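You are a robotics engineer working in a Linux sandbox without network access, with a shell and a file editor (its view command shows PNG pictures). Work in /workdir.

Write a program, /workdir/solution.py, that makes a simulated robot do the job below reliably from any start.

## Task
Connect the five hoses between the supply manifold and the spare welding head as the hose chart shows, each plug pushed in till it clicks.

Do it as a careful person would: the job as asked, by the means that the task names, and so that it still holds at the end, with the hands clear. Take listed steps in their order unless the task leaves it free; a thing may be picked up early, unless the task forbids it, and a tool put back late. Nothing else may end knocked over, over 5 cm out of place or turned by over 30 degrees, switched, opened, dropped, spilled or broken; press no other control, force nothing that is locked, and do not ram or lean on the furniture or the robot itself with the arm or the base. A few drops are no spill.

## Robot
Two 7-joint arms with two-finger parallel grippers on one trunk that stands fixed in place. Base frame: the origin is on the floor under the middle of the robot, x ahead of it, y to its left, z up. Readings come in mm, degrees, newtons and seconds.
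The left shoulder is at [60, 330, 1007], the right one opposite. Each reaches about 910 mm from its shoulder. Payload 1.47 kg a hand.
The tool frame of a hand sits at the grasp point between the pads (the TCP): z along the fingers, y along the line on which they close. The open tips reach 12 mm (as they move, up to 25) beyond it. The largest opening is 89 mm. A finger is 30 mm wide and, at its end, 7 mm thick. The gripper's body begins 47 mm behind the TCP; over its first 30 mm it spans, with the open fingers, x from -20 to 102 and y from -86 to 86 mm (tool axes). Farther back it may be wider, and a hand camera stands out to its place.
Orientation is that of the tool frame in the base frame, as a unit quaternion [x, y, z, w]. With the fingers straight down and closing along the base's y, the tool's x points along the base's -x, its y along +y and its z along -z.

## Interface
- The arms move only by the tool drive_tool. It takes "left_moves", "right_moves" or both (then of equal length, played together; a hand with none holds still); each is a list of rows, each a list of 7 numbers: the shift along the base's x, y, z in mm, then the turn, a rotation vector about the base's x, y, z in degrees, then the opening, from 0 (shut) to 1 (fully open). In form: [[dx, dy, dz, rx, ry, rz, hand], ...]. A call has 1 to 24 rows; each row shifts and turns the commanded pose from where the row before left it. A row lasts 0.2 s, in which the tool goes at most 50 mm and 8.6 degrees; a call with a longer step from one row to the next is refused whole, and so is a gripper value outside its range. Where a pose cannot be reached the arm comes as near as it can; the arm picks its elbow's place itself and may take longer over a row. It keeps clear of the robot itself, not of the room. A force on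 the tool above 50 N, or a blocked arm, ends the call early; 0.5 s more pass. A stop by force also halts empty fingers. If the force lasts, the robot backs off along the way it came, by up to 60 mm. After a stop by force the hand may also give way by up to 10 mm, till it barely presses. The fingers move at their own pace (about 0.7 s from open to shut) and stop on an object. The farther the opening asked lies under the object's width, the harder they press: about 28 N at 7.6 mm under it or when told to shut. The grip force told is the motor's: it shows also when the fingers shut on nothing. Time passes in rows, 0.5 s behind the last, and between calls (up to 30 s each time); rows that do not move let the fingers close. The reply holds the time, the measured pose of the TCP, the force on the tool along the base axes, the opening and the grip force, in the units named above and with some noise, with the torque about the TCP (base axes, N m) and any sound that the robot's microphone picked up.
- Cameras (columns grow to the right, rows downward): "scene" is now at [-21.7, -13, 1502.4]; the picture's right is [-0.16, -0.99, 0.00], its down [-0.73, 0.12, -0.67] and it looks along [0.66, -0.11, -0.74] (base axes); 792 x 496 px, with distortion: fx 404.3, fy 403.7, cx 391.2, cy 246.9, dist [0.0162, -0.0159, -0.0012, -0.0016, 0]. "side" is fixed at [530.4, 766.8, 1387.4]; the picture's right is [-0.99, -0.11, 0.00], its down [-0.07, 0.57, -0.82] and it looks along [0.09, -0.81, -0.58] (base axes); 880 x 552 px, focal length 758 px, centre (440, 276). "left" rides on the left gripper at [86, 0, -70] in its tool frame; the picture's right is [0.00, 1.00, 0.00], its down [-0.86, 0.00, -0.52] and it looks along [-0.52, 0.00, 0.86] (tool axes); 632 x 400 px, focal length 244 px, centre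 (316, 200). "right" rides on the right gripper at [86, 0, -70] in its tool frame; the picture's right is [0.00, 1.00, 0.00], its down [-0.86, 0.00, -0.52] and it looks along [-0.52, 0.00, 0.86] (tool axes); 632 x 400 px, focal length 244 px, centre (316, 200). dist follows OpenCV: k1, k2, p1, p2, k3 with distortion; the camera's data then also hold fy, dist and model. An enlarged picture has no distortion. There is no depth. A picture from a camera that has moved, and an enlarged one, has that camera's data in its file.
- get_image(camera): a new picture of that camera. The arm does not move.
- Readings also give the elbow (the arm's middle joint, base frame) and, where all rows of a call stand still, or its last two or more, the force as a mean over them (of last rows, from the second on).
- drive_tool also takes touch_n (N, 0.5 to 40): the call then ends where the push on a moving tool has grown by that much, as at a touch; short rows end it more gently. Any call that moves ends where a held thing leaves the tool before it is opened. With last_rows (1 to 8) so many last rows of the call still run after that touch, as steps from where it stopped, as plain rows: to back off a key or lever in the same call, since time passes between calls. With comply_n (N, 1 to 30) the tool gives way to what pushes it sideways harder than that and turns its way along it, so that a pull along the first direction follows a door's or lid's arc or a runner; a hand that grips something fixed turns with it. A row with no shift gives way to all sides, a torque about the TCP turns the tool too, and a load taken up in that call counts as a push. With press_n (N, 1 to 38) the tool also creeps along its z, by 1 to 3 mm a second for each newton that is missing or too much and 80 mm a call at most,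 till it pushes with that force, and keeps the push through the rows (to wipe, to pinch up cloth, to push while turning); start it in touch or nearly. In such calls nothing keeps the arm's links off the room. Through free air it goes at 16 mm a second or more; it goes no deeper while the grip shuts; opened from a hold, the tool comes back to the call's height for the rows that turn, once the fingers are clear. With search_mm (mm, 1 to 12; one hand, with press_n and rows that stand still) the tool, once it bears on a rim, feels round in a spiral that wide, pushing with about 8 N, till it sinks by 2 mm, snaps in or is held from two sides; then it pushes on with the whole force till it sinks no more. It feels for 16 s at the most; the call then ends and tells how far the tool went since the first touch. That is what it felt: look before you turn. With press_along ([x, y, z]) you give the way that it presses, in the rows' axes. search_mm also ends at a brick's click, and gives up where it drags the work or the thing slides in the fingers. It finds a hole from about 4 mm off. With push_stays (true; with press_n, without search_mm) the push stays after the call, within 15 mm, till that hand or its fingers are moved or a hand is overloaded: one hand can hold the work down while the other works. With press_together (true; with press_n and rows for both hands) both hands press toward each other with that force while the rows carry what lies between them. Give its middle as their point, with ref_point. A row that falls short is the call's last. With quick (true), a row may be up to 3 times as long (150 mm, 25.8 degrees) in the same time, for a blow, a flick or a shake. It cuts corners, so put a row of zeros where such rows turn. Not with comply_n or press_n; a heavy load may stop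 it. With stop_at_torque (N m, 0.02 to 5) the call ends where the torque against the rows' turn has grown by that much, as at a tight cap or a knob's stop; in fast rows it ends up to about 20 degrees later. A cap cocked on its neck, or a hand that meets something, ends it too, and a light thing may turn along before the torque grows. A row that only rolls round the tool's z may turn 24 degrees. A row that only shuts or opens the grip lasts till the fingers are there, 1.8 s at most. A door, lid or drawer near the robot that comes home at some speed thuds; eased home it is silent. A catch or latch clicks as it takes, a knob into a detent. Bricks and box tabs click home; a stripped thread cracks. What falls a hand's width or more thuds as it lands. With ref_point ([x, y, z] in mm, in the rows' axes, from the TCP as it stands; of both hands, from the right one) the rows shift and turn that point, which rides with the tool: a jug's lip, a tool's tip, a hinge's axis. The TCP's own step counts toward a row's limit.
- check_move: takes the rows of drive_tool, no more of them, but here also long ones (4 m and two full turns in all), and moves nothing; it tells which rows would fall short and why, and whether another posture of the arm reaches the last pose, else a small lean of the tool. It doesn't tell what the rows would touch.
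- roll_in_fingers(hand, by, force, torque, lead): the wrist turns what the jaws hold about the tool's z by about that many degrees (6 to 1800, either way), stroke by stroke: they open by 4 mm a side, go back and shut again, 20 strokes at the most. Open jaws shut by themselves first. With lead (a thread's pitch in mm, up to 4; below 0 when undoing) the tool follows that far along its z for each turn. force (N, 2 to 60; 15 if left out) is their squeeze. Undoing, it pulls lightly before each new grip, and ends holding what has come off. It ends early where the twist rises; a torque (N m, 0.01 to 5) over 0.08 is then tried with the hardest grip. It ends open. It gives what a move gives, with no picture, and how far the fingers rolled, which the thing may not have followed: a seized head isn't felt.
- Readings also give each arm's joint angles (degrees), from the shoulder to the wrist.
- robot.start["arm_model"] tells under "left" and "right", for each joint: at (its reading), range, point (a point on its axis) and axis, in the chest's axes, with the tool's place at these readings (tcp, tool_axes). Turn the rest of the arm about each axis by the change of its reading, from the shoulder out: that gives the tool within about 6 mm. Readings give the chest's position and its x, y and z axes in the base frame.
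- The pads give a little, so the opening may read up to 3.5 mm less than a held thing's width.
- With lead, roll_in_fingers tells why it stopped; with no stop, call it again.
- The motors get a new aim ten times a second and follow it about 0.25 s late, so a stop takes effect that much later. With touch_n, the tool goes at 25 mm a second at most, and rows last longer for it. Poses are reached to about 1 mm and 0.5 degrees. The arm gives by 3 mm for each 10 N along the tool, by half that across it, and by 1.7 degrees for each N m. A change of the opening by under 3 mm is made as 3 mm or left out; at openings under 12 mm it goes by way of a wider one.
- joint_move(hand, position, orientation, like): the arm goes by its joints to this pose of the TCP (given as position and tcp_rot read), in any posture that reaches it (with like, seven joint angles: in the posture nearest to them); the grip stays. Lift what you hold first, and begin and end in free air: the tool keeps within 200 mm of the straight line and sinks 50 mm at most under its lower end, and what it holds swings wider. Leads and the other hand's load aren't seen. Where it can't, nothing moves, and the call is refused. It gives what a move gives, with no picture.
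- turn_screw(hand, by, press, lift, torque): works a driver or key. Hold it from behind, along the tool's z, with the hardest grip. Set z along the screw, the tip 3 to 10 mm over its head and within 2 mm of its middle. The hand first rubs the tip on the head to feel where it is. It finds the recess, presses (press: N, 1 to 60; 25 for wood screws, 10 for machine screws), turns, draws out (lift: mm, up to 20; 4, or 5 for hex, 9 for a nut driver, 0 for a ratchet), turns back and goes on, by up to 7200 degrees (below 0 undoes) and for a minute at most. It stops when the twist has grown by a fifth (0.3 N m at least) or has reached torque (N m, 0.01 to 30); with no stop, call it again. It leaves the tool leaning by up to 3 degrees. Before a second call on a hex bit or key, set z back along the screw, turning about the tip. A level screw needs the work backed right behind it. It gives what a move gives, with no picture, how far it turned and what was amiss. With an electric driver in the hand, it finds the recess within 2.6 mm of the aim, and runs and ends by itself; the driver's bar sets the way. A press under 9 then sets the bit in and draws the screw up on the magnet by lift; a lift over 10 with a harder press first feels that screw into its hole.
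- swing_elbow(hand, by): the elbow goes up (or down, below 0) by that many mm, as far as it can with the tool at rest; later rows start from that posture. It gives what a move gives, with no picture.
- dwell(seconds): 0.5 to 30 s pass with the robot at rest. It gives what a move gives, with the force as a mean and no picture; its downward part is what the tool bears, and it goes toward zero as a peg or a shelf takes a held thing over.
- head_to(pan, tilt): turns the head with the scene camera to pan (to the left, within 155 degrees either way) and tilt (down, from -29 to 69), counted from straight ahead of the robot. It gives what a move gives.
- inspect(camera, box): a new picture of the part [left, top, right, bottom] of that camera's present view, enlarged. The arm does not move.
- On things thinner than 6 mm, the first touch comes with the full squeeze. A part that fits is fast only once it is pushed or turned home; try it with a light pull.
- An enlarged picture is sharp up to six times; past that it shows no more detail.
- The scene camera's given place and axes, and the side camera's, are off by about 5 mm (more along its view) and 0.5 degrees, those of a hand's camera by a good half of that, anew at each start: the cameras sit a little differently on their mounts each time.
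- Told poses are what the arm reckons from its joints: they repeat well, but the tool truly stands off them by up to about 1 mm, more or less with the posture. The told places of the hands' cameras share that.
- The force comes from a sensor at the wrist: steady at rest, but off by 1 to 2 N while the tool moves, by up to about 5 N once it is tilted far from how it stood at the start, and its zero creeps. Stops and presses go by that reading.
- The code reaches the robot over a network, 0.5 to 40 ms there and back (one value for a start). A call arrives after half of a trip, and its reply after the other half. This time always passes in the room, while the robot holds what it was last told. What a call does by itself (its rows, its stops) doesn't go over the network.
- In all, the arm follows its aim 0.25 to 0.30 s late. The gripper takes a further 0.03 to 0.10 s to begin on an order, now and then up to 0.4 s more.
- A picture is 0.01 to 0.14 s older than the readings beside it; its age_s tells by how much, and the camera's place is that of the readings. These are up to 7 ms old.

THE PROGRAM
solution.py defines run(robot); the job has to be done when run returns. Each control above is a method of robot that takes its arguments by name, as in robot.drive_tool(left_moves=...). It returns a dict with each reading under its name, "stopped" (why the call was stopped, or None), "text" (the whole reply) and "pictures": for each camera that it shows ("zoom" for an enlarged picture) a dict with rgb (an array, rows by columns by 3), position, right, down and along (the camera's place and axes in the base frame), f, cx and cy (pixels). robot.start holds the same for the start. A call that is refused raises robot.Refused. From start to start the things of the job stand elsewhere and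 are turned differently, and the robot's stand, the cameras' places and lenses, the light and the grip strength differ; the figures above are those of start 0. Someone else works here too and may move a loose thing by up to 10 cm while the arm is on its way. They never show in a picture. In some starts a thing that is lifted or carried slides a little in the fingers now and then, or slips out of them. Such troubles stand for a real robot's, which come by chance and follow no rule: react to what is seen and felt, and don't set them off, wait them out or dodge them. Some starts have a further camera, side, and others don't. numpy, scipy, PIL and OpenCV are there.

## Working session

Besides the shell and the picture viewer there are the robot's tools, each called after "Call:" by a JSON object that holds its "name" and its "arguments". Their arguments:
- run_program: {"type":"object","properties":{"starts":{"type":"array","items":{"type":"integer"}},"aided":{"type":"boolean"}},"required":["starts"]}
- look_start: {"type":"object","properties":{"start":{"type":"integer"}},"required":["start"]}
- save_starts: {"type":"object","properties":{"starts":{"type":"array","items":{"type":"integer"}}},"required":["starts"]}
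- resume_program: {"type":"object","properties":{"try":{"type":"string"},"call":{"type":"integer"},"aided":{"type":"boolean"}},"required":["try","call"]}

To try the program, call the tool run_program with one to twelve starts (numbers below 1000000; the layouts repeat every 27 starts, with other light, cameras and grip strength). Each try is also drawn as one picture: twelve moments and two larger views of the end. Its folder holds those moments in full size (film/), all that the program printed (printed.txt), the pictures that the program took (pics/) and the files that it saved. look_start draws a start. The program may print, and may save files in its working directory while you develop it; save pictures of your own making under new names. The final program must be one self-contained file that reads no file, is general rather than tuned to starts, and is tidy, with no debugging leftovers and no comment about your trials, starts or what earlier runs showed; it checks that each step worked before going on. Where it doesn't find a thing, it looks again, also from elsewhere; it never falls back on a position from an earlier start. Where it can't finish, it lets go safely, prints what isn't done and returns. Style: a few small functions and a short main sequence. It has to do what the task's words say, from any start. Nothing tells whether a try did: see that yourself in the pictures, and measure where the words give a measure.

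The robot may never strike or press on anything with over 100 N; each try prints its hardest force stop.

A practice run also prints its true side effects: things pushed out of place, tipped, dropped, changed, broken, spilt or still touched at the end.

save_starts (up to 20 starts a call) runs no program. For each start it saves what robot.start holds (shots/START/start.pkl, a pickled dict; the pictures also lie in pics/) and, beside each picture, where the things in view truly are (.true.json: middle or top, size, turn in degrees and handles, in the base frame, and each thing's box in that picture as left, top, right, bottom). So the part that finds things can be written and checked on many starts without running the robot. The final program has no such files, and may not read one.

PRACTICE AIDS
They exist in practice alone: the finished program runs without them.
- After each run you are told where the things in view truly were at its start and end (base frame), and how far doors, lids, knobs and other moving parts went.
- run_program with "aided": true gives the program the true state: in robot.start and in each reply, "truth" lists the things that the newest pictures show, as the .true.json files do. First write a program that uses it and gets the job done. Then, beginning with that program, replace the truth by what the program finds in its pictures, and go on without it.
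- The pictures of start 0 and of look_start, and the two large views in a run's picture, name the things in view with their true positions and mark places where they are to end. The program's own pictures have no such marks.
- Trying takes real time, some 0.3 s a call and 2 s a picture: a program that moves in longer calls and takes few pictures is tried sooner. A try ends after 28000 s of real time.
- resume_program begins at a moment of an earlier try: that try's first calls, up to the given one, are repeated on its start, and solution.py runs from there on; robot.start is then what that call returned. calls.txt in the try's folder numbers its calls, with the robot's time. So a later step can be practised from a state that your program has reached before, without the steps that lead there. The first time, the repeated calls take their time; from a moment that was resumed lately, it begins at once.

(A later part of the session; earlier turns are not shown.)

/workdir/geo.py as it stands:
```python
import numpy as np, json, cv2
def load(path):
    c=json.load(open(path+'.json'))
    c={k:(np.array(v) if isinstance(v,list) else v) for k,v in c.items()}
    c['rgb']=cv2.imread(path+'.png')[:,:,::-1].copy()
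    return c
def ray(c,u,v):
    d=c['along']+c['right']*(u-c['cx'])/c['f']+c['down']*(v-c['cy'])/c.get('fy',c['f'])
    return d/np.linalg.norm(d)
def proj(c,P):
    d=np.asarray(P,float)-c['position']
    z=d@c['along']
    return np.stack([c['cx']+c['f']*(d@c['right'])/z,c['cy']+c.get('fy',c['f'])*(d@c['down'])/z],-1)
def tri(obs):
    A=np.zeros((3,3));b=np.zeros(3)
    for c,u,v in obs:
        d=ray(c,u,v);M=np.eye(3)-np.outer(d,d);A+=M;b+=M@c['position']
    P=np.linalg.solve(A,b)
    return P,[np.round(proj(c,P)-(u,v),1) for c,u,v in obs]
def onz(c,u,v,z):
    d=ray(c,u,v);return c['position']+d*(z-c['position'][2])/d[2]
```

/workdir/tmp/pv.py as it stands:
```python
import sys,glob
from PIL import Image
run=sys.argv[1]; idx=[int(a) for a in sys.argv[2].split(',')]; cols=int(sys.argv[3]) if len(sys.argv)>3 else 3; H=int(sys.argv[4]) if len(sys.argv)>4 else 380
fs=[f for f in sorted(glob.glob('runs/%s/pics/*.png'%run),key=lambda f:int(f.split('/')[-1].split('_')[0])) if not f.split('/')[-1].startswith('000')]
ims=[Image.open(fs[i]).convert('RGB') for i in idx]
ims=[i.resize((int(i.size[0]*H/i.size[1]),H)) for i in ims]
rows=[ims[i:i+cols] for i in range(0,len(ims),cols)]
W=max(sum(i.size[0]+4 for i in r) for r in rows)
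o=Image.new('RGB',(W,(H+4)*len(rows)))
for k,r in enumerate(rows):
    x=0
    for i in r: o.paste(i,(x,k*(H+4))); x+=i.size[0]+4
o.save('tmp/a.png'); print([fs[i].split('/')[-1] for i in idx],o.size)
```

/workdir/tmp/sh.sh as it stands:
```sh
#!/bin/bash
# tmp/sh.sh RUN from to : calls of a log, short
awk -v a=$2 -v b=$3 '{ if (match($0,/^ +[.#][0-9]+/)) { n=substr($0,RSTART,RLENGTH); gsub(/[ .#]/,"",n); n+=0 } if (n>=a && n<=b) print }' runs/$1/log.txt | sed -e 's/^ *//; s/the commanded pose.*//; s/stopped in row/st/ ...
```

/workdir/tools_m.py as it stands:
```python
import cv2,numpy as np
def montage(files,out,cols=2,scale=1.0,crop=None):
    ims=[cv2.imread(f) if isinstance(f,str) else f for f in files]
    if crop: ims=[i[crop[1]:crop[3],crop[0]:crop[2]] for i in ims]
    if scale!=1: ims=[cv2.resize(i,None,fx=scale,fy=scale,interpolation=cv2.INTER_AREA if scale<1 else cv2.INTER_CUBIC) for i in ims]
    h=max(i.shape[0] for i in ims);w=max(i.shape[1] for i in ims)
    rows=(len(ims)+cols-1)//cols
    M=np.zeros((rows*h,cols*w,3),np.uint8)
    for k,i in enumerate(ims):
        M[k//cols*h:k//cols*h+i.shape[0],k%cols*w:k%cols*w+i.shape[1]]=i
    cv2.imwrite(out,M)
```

View /workdir/tmp/a.png

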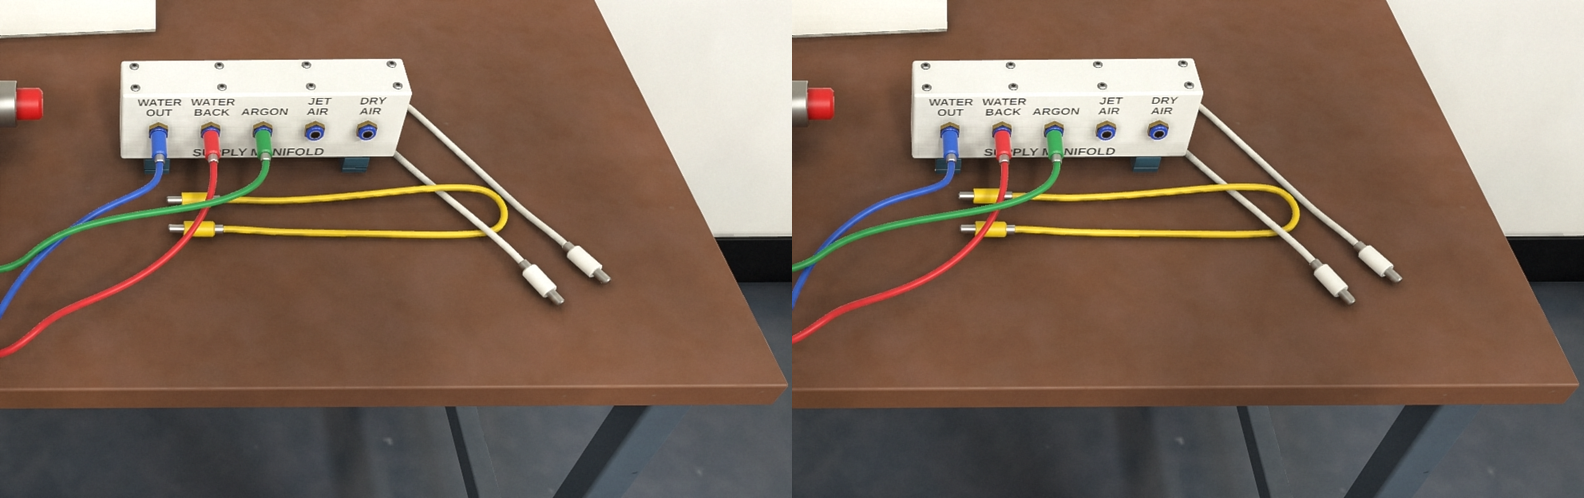

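```bash
cd /workdir && cat tmp/t7.py; cat tmp/off.py; tmp/sh.sh 033_start47 165 247 | grep -v "^\.[0-9]* t[0-9]* r \|inspect\|joint_move"
```

```text
import sys,re,time;sys.path.insert(0,'/workdir/tmp')
from survey import *
from multiprocessing import Pool
def states(run):
    L=open(f'runs/{run}/log.txt').read().split('\n');last=[];out=[]
    B=[np.array(re.search(r'\[(.*?)\]',l).group(1).split(),float) for l in L if 'fit_ports -> Block' in l]
    sh=[B[0]-B[2],B[1]-B[3]] if run>='026' else [B[0]-B[1],B[2]-B[3]]
    done=set();col=None;n=0
    for l in L:
        m=re.search(r'inspect scene p(\d+)',l)
        if m: last=last[-1:]+[int(m.group(1))]
        if 'push_home' in l and col:
            n+=1
            if n>=2: done.add(col)
        if 'best_spot' in l:
            out.append((run,last,sh,set(done)));m=re.search(r'Spot\(\S+ (\S+)',l);col=m and m.group(1);n=0
    return out
k=1900/3/1040
P=grid(np.arange(830,420,-1/k),np.arange(520,-520,-1/k),[745])[:,:,0];h=P.shape[1]//2
def px(p): return int((520-p[1])*k),int((830-p[0])*k)
def one(a):
    run,p,sh,done=a;fs=pics(run)
    sc=[Picture(load(fs[i]),d) for i,d in zip(p,sh)]
    b=Bench({s:Block(np.array([725.5,y,798])+PORT_STEPS[:,None]*Y,X) for s,y in (('left',220),('right',-160))})
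    b.plugged={(c,s):True for c in done for s in SIDE}
    t=time.time();best=b.best_spot(sc);t=time.time()-t
    im=np.hstack([rect(fs[p[0]],sh[0],P[:,:h]),rect(fs[p[1]],sh[1],P[:,h:])]);im=np.clip(im*1.1,0,255).astype(np.uint8)
    area=level_patch(np.array([660,0,TABLE_Z]),220,560)
    for c in filter(b.open_sides,CHART):
        for e in b.ends[c]: cv2.circle(im,px(e),2,(0,0,0),-1)
        S=b.spots(sc,c,area)
        if not S: continue
        s=min(S,key=lambda s:s.cost);col=(255,0,255) if c==best.colour else (255,255,0)
        cv2.circle(im,px(s.tips),9,col,1);cv2.line(im,px(s.tips),px(s.tips+30*s.rotation.apply(X)),col,1)
        cv2.putText(im,'%s%.0f'%(s.hand[0],s.cost)+('' if s.plug else ' h%d'%s.hang),tuple(np.add(px(s.tips),(8,-8))),0,.42,(255,255,255),1,cv2.LINE_AA)
    cv2.putText(im,run[4:]+' cov '+''.join(c[0] for c in b.covered if c not in done)+' %.1fs'%t,(3,im.shape[0]-5),0,.5,(255,255,255),1,cv2.LINE_AA)
    return im
if sys.argv[1]=='init': A=[states(runs[s])[0] for s in range(int(sys.argv[2]),int(sys.argv[3]))]
else: A=[states(sys.argv[1]+'_start'+w.split(':')[0])[int(i)] for w in sys.argv[2:] for i in w.split(':')[1].split(',')]
montage(Pool(2).map(one,A),'tmp/a.png',3)
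import sys;sys.path.insert(0,'/workdir')
import glob,json
from geo import load
from tools_m import montage
for f in sorted(glob.glob('/workdir/parts/[0-8]*.py')): exec(compile(open(f).read(),f,'exec'))
PAL={'blue':(255,80,0),'green':(0,220,0),'red':(0,0,255),'yellow':(0,230,230),'white':(255,255,255)}
def paint(p):
    o=sum(p.layers[k][...,None]*np.array(v) for k,v in PAL.items())
    return np.clip(o,0,255).astype(np.uint8)
def truth(s):
    T=[]
    for f in glob.glob(f'/workdir/shots/{s}/pics/*.true.json'):
        for t in json.load(open(f))['things']:
            if t['name'].endswith('plug') and (t['name'].split()[0],t['centre']) not in T: T.append((t['name'].split()[0],t['centre']))
    return T
def handpic(f,e=None):
    c=load(f);p=Picture(c)
    loc=np.array([[0,1,0],[-.8557,0,-.5174],[-.5174,0,.8557]])
    R=Rotation.from_matrix(p.axes.T@loc);pos=p.origin-R.apply([86,0,-70])
    if e is None: e=camera_error(p,pos,R,88.7)
    p.origin=p.origin+R.apply(e);p.rgb=c['rgb']
    return p,e
def rectify(p,P):
    return np.stack([p.read(k,P) for k in 'bgr'],-1).astype(np.uint8)
def drawplug(im,p,pl,col=(255,0,255),k=1):
    q=p.pixel(around(pl.centre,pl.axis,[(14,7),(-14,7),(-14,-7),(14,-7),(14,7),(14,0),(28,0)]))*k
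    cv2.polylines(im,[(q*16).astype(np.int32)],False,col,1,cv2.LINE_AA,4)
    cv2.putText(im,'%.2f'%pl.score,tuple(int(v) for v in q[-1]),0,.4,(255,255,255))
def drawpath(im,p,P,col=(0,0,0)):
    cv2.polylines(im,[(p.pixel(P)*16).astype(np.int32)],False,col,1,cv2.LINE_AA,4)
def pics(run):
    import re
    fs=[f[:-4] for f in glob.glob(f'/workdir/runs/{run}/pics/*.png') if '/000_' not in f]
    return sorted(fs,key=lambda f:int(f.split('/')[-1].split('_')[0]))
.165 t415 l n10 d[ 123. -351.8 -113.7] -> [463.3,129.1,886.2] F[0.7,-0.6,-0.1] gap88.5 
.166 get_image left p38 
#166 t415 RAISE no place to grip the green hose where it was seen
setback: no place to grip the green hose where it was seen
.167 t416 l n1 d[ 0. 0. 13.8] -> [462.9,128.6,899.9] F[0.7,-0.8,-0.5] gap88.5 
.168 t418 l n10 d[-122.9 351.4 100.1] -> [339.5,479.9,999.5] F[0.9,0,0.2] gap88.5 
#171 t419 best_spot -> Spot(9.4 green left->plug [502. 129.] az-90 tilt12 Plug([502. 124. 747.] yaw-90 pitch0 1.05)) hang520 covered ['blue','yellow']
.172 t423 l n10 d[ 123. -351.2 -113.1] -> [463,128.5,886.9] F[0.7,-0.7,0] gap88.5 
.173 get_image left p41 
#173 t423 confirm_spot -> Spot(15.2 green left->HOSE [510. 219.] az-90 tilt0 None) hang487 
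.174 t426 l n14 d[ 47. 90.2 -16.9] -> [511.5,218.5,869.4] F[0.6,-0.6,0.5] gap25.4 
.175 t429 l n3 d[ -1.5 0.2 -59.4] T7 -> [509,218,810.2] F[0.8,-0.2,0.1] gap25.4 
.176 t434 l n24 d[ 1. 0.7 -49.6] T4 -> [510.3,219.3,765.1] F[0.7,0,0.5] gap25.4 ['st 23 (left hand): TOUCH; 
.177 t435 l n1 d[0. 0. 0.] -> [510.3,219.3,765.2] F[0.7,0.1,0.5] gap25.4 
.178 t436 l n1 d[0. 0. 0.] -> [510.2,219.3,765.1] F[0.7,0.1,-0.1] gap5.5 
.179 t438 l n3 d[ 0. 0. 25.] T7 -> [510.2,219.6,789.6] F[0.6,0,-0.7] gap5.5 
.180 t443 l n11 d[69.8 -0.3 80.4] T7 -> [579.4,219.6,869.6] F[0.2,-0.3,-1] gap5.5 
.181 t453 l n24 d[ 30.6 0. 230.4] T7 -> [610.9,220,1100.6] F[0.8,-1.1,-0.9] gap5.5 
.183 t463 l n24 d[ -0.6 -110.8 206.8] T7 -> [610.6,109.2,1307.2] F[1.4,-1,-1] gap5.5 
.184 t470 l n15 d[ -0.3 -69.2 129.2] T7 -> [610.9,40.1,1436.4] F[1.5,-1.3,-1] gap5.5 
.185 dwell None [('g',[639,9,1530],166),('g',[650,-3,1525],155)]
#189 t480 RAISE the right hand does not see the green plug
.192 t489 l n1 d[-0.9 -0.1 0.2] T7 -> [610,40.2,1435.9] F[1.4,-1.5,-1] gap5.5 
.193 dwell None [('g',[637,9,1530],165),('g',[648,-3,1525],155)]
#197 t500 RAISE the right hand does not see the green plug
.199 t510 l n13 d[ 0. -0.2 -129.3] T7 -> [610.1,40,1307.5] F[1.2,-1.4,-0.9] gap5.5 
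.200 dwell None [('g',[648,22,1402],165),('g',[664,17,1396],155)]
#204 t521 RAISE the right hand does not see the green plug
.207 t537 l n17 d[ -0.1 0. 162.5] T7 -> [609.6,39.6,1471] F[1.7,-1.4,-0.9] gap5.5 
.208 dwell None [('g',[636,6,1564],164),('g',[651,-2,1559],155)]
#212 t548 RAISE the right hand does not see the green plug
.214 t554 l n7 d[ 0.4 0.4 -34.4] T7 -> [610.9,41,1436.9] F[0.9,-1,-1] gap5.5 
.215 dwell None [('g',[652,30,1531],165),('g',[668,28,1525],155)]
#219 t566 RAISE the right hand does not see the green plug
.222 t581 l n14 d[ -0.9 -1. -130.3] T7 -> [609.8,39.1,1306.1] F[1.2,-1.4,-0.4] gap5.5 
.223 dwell None [('g',[636,5,1400],164),('g',[651,-2,1395],155)]
#227 t592 RAISE the right hand does not see the green plug
.229 t602 l n14 d[ 0.2 0.9 130.5] T7 -> [609.6,41.7,1436.8] F[1.6,-1.3,-0.7] gap5.5 
.230 dwell None [('g',[619,-1,1530],164),('g',[630,-14,1525],155)]
#234 t613 RAISE the right hand does not see the green plug
#234 t613 RAISE the hanging green plug cannot be taken
setback: the hanging green plug cannot be taken
.237 t625 l n16 d[ 10.4 -141.7 -56.8] T7 -> [619.2,-101.5,1380.1] F[1.4,-1.2,-0.7] gap5.5 
.238 t636 l n24 d[ 0.5 176.1 -162.2] T7 -> [619,73.7,1217.1] F[0.4,-0.8,-0.1] gap5.5 
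.239 t641 l n13 d[ 0.3 95.4 -87.9] T7 -> [619.3,168.8,1128.8] F[0.2,-0.5,-0.5] gap5.5 
.240 t652 l n24 d[ 15.1 153.6 -180.9] T7 -> [633.2,322,948.7] F[0.3,0.3,-0.2] gap5.5 
.241 t656 l n9 d[ 5.6 57.6 -67.9] T7 -> [639.3,379.7,881.2] F[0,0.3,0] gap5.5 
.242 t660 l n10 d[ 0.7 0.3 -96.2] T7 -> [639.9,380,785.1] F[0.2,0.2,0] gap5.5 
.243 t661 l n1 d[0. 0. 0.] -> [639.8,379.7,785.1] F[0.5,0.2,0.3] gap24.6 
.244 t665 l n9 d[ 0. 0.5 90. ] T7 -> [640,380.6,875.9] F[0.2,0.1,0.3] gap24.6 
.245 t666 l n1 d[ 0. 0. 24.1] -> [639,380.6,898.7] F[0.4,0.3,0.1] gap24.6 
.246 t669 l n12 d[-299. 99.4 101.3] -> [340.2,480.6,999.7] F[0.4,0.2,0.7] gap88.9 
```

```bash
cd /workdir && tmp/sh.sh 033_start58 160 430 | grep -E "RAISE|dwell|setback|Spot|SOUND|push_home|seat_gap|recheck|n1 d\[0. 0. 0.\]" | cut -c1-170
```

```text
#160 t402 best_spot -> Spot(21.8 blue left->HOSE [610. 126.] az45 tilt0 None) hang476 covered ['blue','green','yellow']
#162 t407 confirm_spot -> Spot(21.3 blue left->HOSE [606. 128.] az53 tilt0 None) hang471 
.166 t418 l n1 d[0. 0. 0.] -> [606.8,128.3,764.8] F[-0.1,-0.3,0.1] gap24.4 
.167 t420 l n1 d[0. 0. 0.] -> [606.8,128.2,764.8] F[-0.2,-0.3,-0.3] gap5.6 
.174 dwell None [('b',[651,5,1118],100),('b',[680,-24,1378],22),('g',[655,-35,1034],6),('g',[616,38,1327],8)]
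#178 t461 RAISE the right hand does not see the blue plug
.181 dwell None [('b',[650,4,1119],100),('b',[678,-25,1379],23),('g',[652,-36,1035],7),('g',[616,38,1329],8)]
#185 t477 RAISE the right hand does not see the blue plug
.189 dwell None [('b',[663,23,989],100),('b',[698,7,1249],23),('g',[678,-13,905],7),('g',[617,40,1199],8)]
#199 t507 RAISE the right hand did not arrive (out of reach)
.200 t508 r n1 d[0. 0. 0.] -> [680.2,-110.3,1128] F[0.1,0.4,-0.4] gap44.8 
.204 dwell None [('b',[650,4,1167],100),('b',[678,-25,1427],23),('g',[652,-36,1083],7),('g',[616,38,1377],8)]
#208 t532 RAISE the right hand does not see the blue plug
.212 dwell None [('b',[665,34,1118],100),('b',[702,24,1378],23),('g',[685,2,1034],7),('g',[616,41,1328],8)]
#216 t552 RAISE the right hand does not see the blue plug
.219 dwell None [('b',[651,4,990],100),('b',[678,-25,1250],23),('g',[653,-36,905],7),('g',[617,38,1199],8)]
#229 t581 RAISE the right hand did not arrive (out of reach)
.230 t582 r n1 d[0. 0. 0.] -> [665.6,-129.4,1125.2] F[0.3,0.6,-0.2] gap44.4 
.235 dwell None [('b',[629,-10,1119],101),('b',[642,-48,1381],23),('g',[614,-46,1036],7),('g',[614,34,1330],8)]
#239 t604 RAISE the right hand does not see the blue plug
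#239 t604 RAISE the hanging blue plug cannot be taken
setback: the hanging blue plug cannot be taken
.247 t650 l n1 d[0. 0. 0.] -> [640.2,379.3,785.3] F[-0.1,-0.5,-0.1] gap24.8 
#252 t658 best_spot -> Spot(11.8 blue left->HOSE [578. 354.] az60 tilt0 None) hang472 covered ['green','yellow']
#254 t660 confirm_spot -> Spot(10.1 blue left->HOSE [564. 198.] az-38 tilt0 None) hang397 
.258 t671 l n1 d[0. 0. 0.] -> [563.9,196.7,764.9] F[-0.1,-0.3,-0.2] gap25.2 
.259 t672 l n1 d[0. 0. 0.] -> [563.9,196.7,764.9] F[-0.3,-0.2,-0.2] gap0 
#259 t672 RAISE the fingers closed to 0 mm instead of on the blue hose
setback: the fingers closed to 0 mm instead of on the blue hose
.260 t674 l n1 d[0. 0. 0.] -> [563.8,196.7,764.9] F[-0.3,-0.4,-0.2] gap24.8 
#266 t682 best_spot -> Spot(12.7 blue left->HOSE [584. 358.] az60 tilt0 None) hang478 covered ['green','yellow']
#268 t685 confirm_spot -> Spot(13.7 blue left->HOSE [620. 402.] az30 tilt0 None) hang488 
.272 t696 l n1 d[0. 0. 0.] -> [620.4,402.2,765.2] F[-0.2,-0.3,0] gap24.8 
.273 t697 l n1 d[0. 0. 0.] -> [620.6,402.2,765.2] F[-0.2,-0.4,-0.3] gap4.8 
#278 t722 RAISE the left hand did not arrive (st 24 (left hand): the force
.282 dwell None [('b',[656,-2,1006],53),('b',[671,-30,1412],26),('r',[717,220,798],89),('g',[630,77,772],66)]
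.297 t770 r n1 d[0. 0. 0.] -> [636.8,9.1,997.6] F[0.1,0.4,-0.5] gap13.6 
.300 t790 l n1 d[0. 0. 0.] -> [609.7,97.7,1002.5] F[-0.2,-0.1,-0.3] gap24.8 
.306 dwell None [('b',[602,-48,1471],138),('b',[515,-12,939],72),('r',[717,220,798],89),('g',[630,77,771],65)]
.317 t835 l n1 d[0. 0. 0.] -> [535.3,-1.5,947.3] F[-0.3,0,-0.4] gap14 
#326 t848 recheck_plug -> Plug([ 5.6 -0.8 21.6] yaw0 pitch11.7 1.00) 
#329 t851 RAISE the left hand did not arrive (out of reach)
setback: the left hand did not arrive (out of reach)
.330 t852 l n1 d[0. 0. 0.] -> [547.6,89.1,940.8] F[-0.3,-0.2,-0.5] gap24.4 
.340 dwell None [('b',[605,-47,1472],143),('b',[524,-4,941],75),('r',[717,220,798],90),('g',[630,78,770],64)]
.351 t926 l n1 d[0. 0. 0.] -> [544,8.2,947] F[-0.2,0,0] gap13.6 
#360 t939 recheck_plug -> Plug([ 5.5 -0.4 22.5] yaw-0 pitch11.8 1.00) 
#363 t942 RAISE the left hand did not arrive (out of reach)
setback: the left hand did not arrive (out of reach)
.364 t942 l n1 d[0. 0. 0.] -> [548.2,85.9,945.9] F[-0.2,-0.2,-0.2] gap24.8 
.374 dwell None [('b',[603,-45,1472],147),('b',[555,-40,931],64),('r',[717,220,798],91),('g',[629,77,771],65)]
.389 t1020 l n1 d[0. 0. 0.] -> [542.4,9.3,945.9] F[-0.1,0,0] gap14 
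#397 t1043 recheck_plug -> Plug([ 5.3 -0.2 21. ] yaw0 pitch12.2 1.00) 
#405 t1076 push_home -> True 
.406 t1078 l n1 d[0. 0. 0.] -> [702.9,268.3,815.8] F[0.1,-0.2,-0.4] gap24.4 
#410 t1088 recheck_plug -> Plug([10.1 -0.7 22.4] yaw0 pitch39.4 0.75) 
#421 t1118 push_home -> False 
.422 t1119 r n1 d[0. 0. 0.] -> [698.6,-64.5,811.8] F[0.1,0.2,-0.7] gap24.8 
#428 t1132 seat_gap -> None 
```

```bash
cd /workdir && tmp/sh.sh 033_start58 318 331 q | cut -c1-220; grep -E "inspect scene|get_image" runs/033_start58/log.txt | head -12 | cut -c1-40
```

```text
.318 t841 l n24 d[ 24.7 130.1 18. ] T7 -> [547.4,65.1,956.4] F[-0.3,0,-0.2] gap14 q[11,69,8,22,35,129,127] ['left hand out of reach,approached as far as the arm can: row 13 (row 13: the arm 
.318 t841 r n24 d[ -14.8 -10.3 -236.6] T7 -> [601.5,-46.4,1339.9] F[0.1,0.7,-0.1] gap13.2 q[-23,-11,45,98,34,28,-29] ['left hand out of reach,approached as far as the arm can: row 13 (row 13
.319 t842 l n24 d[ 24.7 130.1 18. ] T7 -> [547.1,66.3,956.1] F[-0.2,-0.2,-0.4] gap14 q[11,70,8,20,34,130,126] ['left hand out of reach,approached as far as the arm can: row 1 (row 1: the arm
.319 t842 r n24 d[ -14.8 -10.3 -236.6] T7 -> [600.5,-47.1,1330.4] F[0.3,0.6,-0.7] gap13.2 q[-24,-12,45,99,33,27,-27] ['left hand out of reach,approached as far as the arm can: row 1 (row 1: 
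.320 t842 l n2 d[ 2.1 10.8 1.5] T7 -> [547.3,68.4,956.2] F[-0.2,-0.1,-0.6] gap14 q[10,68,11,24,31,128,125] ['left hand out of reach,approached as far as the arm can: row 1 (row 1: the arm is
.320 t842 r n2 d[ -1.2 -0.9 -19.7] T7 -> [600.7,-47.5,1319.9] F[0.3,0.5,-0.5] gap13.2 q[-24,-12,45,101,33,26,-27] ['left hand out of reach,approached as far as the arm can: row 1 (row 1: the
.321 t844 l n24 d[ 57.2 100.6 -50.7] T7 -> [546.4,69.2,956.2] F[-0.5,-0.2,-0.8] gap14 q[8,66,20,28,23,126,126] ['left hand out of reach,approached as far as the arm can: row 1 (row 1: the ar
.321 t844 r n24 d[ 26.5 -8.1 -237.1] T7 -> [600.9,-47.5,1310.5] F[0.3,0.7,-0.7] gap13.2 q[-24,-13,46,102,32,25,-25] ['left hand out of reach,approached as far as the arm can: row 1 (row 1: t
.322 t845 l n24 d[ 57.2 100.6 -50.7] T7 -> [546.7,71.6,954.4] F[-0.1,-0.1,-0.6] gap14 q[8,69,22,23,21,128,126] ['left hand out of reach,approached as far as the arm can: row 1 (row 1: the ar
.322 t845 r n24 d[ 26.5 -8.1 -237.1] T7 -> [602.2,-48.6,1300] F[0.2,0.5,-0.7] gap13.2 q[-24,-13,47,104,32,24,-25] ['left hand out of reach,approached as far as the arm can: row 1 (row 1: the
.323 t846 l n24 d[ 57.6 95. -67. ] T7 -> [546.1,71.9,953.9] F[-0.2,-0.2,-0.3] gap14 q[8,69,23,23,19,128,126] ['left hand out of reach,approached as far as the arm can: row 1 (row 1: the arm 
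.323 t846 r n24 d[ 27.2 -7.2 -237.2] T7 -> [603.7,-48.6,1289.8] F[0.1,0.5,-0.6] gap13.2 q[-25,-13,47,105,32,23,-24] ['left hand out of reach,approached as far as the arm can: row 1 (row 1: t
.324 t847 l n24 d[ 57.6 95. -67. ] T7 -> [546.6,76.8,950.1] F[-0.1,-0.2,-0.3] gap14 q[8,69,23,23,18,128,123] ['left hand out of reach,approached as far as the arm can: row 2 (row 2: the arm 
.324 t847 r n24 d[ 27.2 -7.2 -237.2] T7 -> [605.1,-48.7,1269.8] F[0.3,0.7,-0.8] gap13.2 q[-25,-13,48,107,30,21,-22] ['left hand out of reach,approached as far as the arm can: row 2 (row 2: t
.325 t848 l n2 d[ 4.8 7.9 -5.6] T7 -> [547.4,79.2,948] F[-0.2,-0.1,-0.1] gap14 q[7,69,26,24,15,128,122] ['left hand out of reach,approached as far as the arm can: row 1 (row 1: the arm is st
.325 t848 r n2 d[ 2.3 -0.6 -19.8] T7 -> [606.7,-48.8,1260.5] F[0.3,0.7,-0.6] gap13.2 q[-26,-12,49,108,29,20,-21] ['left hand out of reach,approached as far as the arm can: row 1 (row 1: the 
.326 inspect left p72 [('b',[599,-53,1266],125),('b',[530,84,932],67),('r',[717,220,798],89),('g',[630,77,771],65)]
#326 t848 fit_sleeve -> Plug([530. 78.3 934. ] yaw108.9 pitch-23.2 1.00) ERR [-1.7 -0.5 -0.4] tilt 67
#326 t848 recheck_plug -> Plug([ 5.6 -0.8 21.6] yaw0 pitch11.7 1.00) 
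.327 t849 l n24 d[ 59.5 84.3 -58.5] -> [547.1,81,947.6] F[0,0.1,0.1] gap14 q[7,68,26,26,15,127,121] ['left hand out of reach,approached as far as the arm can: row 1 (row 1: the arm is stretc
.328 t850 l n24 d[ 59.5 84.3 -58.5] -> [547,84.8,944.2] F[-0.4,-0.3,-0.7] gap14 q[8,70,25,21,13,129,120] ['left hand out of reach,approached as far as the arm can: row 2 (row 2: the arm is s
.329 t851 l n6 d[ 14.9 21.1 -14.6] -> [547.7,89.1,940.9] F[-0.4,-0.3,-0.5] gap14 q[9,70,25,21,12,130,117] ['left hand out of reach,approached as far as the arm can: row 2 (row 2: the arm is 
#329 t851 RAISE the left hand did not arrive (out of reach)
setback: the left hand did not arrive (out of reach)
.330 t852 l n1 d[0. 0. 0.] -> [547.6,89.1,940.8] F[-0.3,-0.2,-0.5] gap24.4 q[8,70,25,22,12,129,117] 
.331 t853 l n10 d[66.3 21.9 56.8] T7 -> [548,90.6,941.5] F[-0.2,-0.1,-0.4] gap24.4 q[9,71,25,19,12,130,117] ['left hand out of reach,approached as far as the arm can: row 1 (row 1: the arm i
      .2 get_image scene p0 
      .7 inspect scene p1 
      .8 inspect scene p2 
      .10 get_image left p3 
      .18 get_image right p6 
      .25 inspect scene p9 
      .26 inspect scene p10 
      .28 get_image left p11 
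      .82 inspect scene p20 
      .83 inspect scene p21 
      .85 get_image right p22 
      .159 inspect scene p35 [('r', [718
```

```bash
cd /workdir && python3 tmp/pv.py 033_start58 9,35,37 3 330; grep -h "best_spot" runs/031_start4/log.txt | cut -c1-150; ls runs/033_start58/pics | head -50 | tr '\n' ' '
```

```text
['030_zoom.png', '194_zoom.png', '197_left.png'] (1581, 334)
  #26 t33 best_spot -> Spot(0.0 yellow left->plug [536. -22.] az68 tilt12 Plug([538. -18. 747.] yaw67.5 pitch0.0 1.05)) hang520 covered {'green'}
  #79 t181 best_spot -> Spot(8.7 red right->HOSE [ 698. -330.] az127 tilt15 None) hang321 covered {'blue', 'red', 'green'}
  #175 t450 best_spot -> Spot(13.3 blue left->HOSE [654.  18.] az8 tilt8 None) hang519 covered {'yellow', 'blue', 'green'}
  #272 t744 best_spot -> Spot(25.5 green left->HOSE [600.  92.] az-113 tilt0 None) hang520 covered {'yellow', 'green'}
  #289 t778 best_spot -> Spot(13.8 green left->HOSE [648. 218.] az-119 tilt15 None) hang409 covered {'yellow', 'green'}
  #296 t786 best_spot -> Spot(16.7 green left->HOSE [646. 216.] az-112 tilt15 None) hang412 covered {'yellow', 'green'}
  #303 t795 best_spot -> Spot(19.7 green left->HOSE [646. 216.] az-112 tilt15 None) hang412 covered {'yellow', 'green'}
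  #310 t803 best_spot -> Spot(2.0 white right->plug [ 589. -401.] az-165 tilt12 Plug([ 584. -402.  747.] yaw-165.0 pitch0.0 1.05)) hang520 covered {'y
  #368 t971 best_spot -> Spot(21.6 green left->HOSE [648. 220.] az-119 tilt15 None) hang407 covered {'yellow', 'red', 'green', 'blue', 'white'}
  #375 t978 best_spot -> Spot(26.1 green left->HOSE [648. 218.] az-119 tilt15 None) hang409 covered {'yellow', 'red', 'green', 'blue', 'white'}
  #393 t1017 best_spot -> Spot(22.7 green left->plug [576.  68.] az-112 tilt12 Plug([574.  64. 747.] yaw-112.5 pitch0.0 0.75)) hang520 covered {'yello
  #407 t1044 best_spot -> Spot(24.1 green left->plug [576.  66.] az-112 tilt12 Plug([574.  62. 747.] yaw-112.5 pitch0.0 1.05)) hang520 covered {'yello
  #424 t1083 best_spot -> Spot(16.5 green left->plug [574.  68.] az-120 tilt12 Plug([572.  64. 747.] yaw-120.0 pitch0.0 0.75)) hang520 covered {'yello
  #431 t1091 best_spot -> Spot(19.5 green left->plug [574.  68.] az-120 tilt12 Plug([572.  64. 747.] yaw-120.0 pitch0.0 0.75)) hang520 covered {'yello
  #438 t1100 best_spot -> Spot(22.5 green left->plug [574.  68.] az-120 tilt12 Plug([572.  64. 747.] yaw-120.0 pitch0.0 0.75)) hang520 covered {'yello
  #445 t1109 best_spot -> Spot(25.5 green left->plug [574.  68.] az-120 tilt12 Plug([572.  64. 747.] yaw-120.0 pitch0.0 0.75)) hang520 covered {'yello
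  #452 t1117 best_spot -> Spot(28.5 green left->plug [574.  68.] az-120 tilt12 Plug([572.  64. 747.] yaw-120.0 pitch0.0 0.75)) hang520 covered {'yello
  #459 t1127 best_spot -> Spot(31.5 green left->plug [574.  68.] az-120 tilt12 Plug([572.  64. 747.] yaw-120.0 pitch0.0 0.75)) hang520 covered {'yello
  #466 t1136 best_spot -> Spot(34.6 green left->plug [574.  68.] az-120 tilt12 Plug([572.  64. 747.] yaw-120.0 pitch0.0 0.75)) hang520 covered {'yello
  #473 t1145 best_spot -> Spot(37.5 green left->plug [574.  68.] az-120 tilt12 Plug([572.  64. 747.] yaw-120.0 pitch0.0 0.75)) hang520 covered {'yello
  #486 t1174 best_spot -> Spot(37.0 green left->plug [620.  38.] az-120 tilt12 Plug([618.  34. 747.] yaw-120.0 pitch0.0 0.81)) hang520 covered {'yello
  #503 t1208 best_spot -> Spot(39.0 green left->plug [574.  68.] az-120 tilt12 Plug([572.  64. 747.] yaw-120.0 pitch0.0 0.74)) hang520 covered {'yello
  #516 t1238 best_spot -> Spot(39.7 green left->plug [574.  68.] az-120 tilt12 Plug([572.  64. 747.] yaw-120.0 pitch0.0 0.74)) hang520 covered {'yello
  #589 t1466 best_spot -> None covered {'yellow', 'blue', 'white'}
000_left.json 000_left.png 000_right.json 000_right.png 000_scene.json 000_scene.png 000_side.json 000_side.png 002_scene.json 002_scene.png 009_zoom.json 009_zoom.png 010_zoom.json 010_zoom.png 012_left.json 012_left.png 014_zoom.json 014_zoom.png 017_zoom.json 017_zoom.png 022_right.json 022_right.png 024_zoom.json 024_zoom.png 026_zoom.json 026_zoom.png 030_zoom.json 030_zoom.png 031_zoom.json 031_zoom.png 034_left.json 034_left.png 036_zoom.json 036_zoom.png 038_zoom.json 038_zoom.png 059_zoom.json 059_zoom.png 061_zoom.json 061_zoom.png 064_zoom.json 064_zoom.png 066_zoom.json 066_zoom.png 079_zoom.json 079_zoom.png 091_zoom.json 091_zoom.png 104_zoom.json 104_zoom.png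 
```

View /workdir/tmp/a.png

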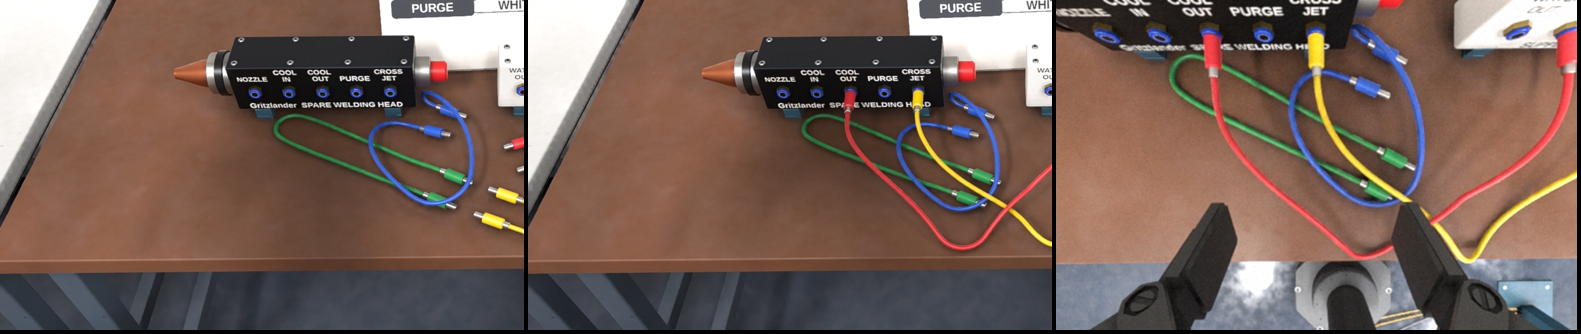

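```bash
cd /workdir && python3 tmp/t7.py init 0 14 && cp tmp/a.png tmp/b.png && python3 tmp/t7.py init 14 27
```

```text
(no output)
```

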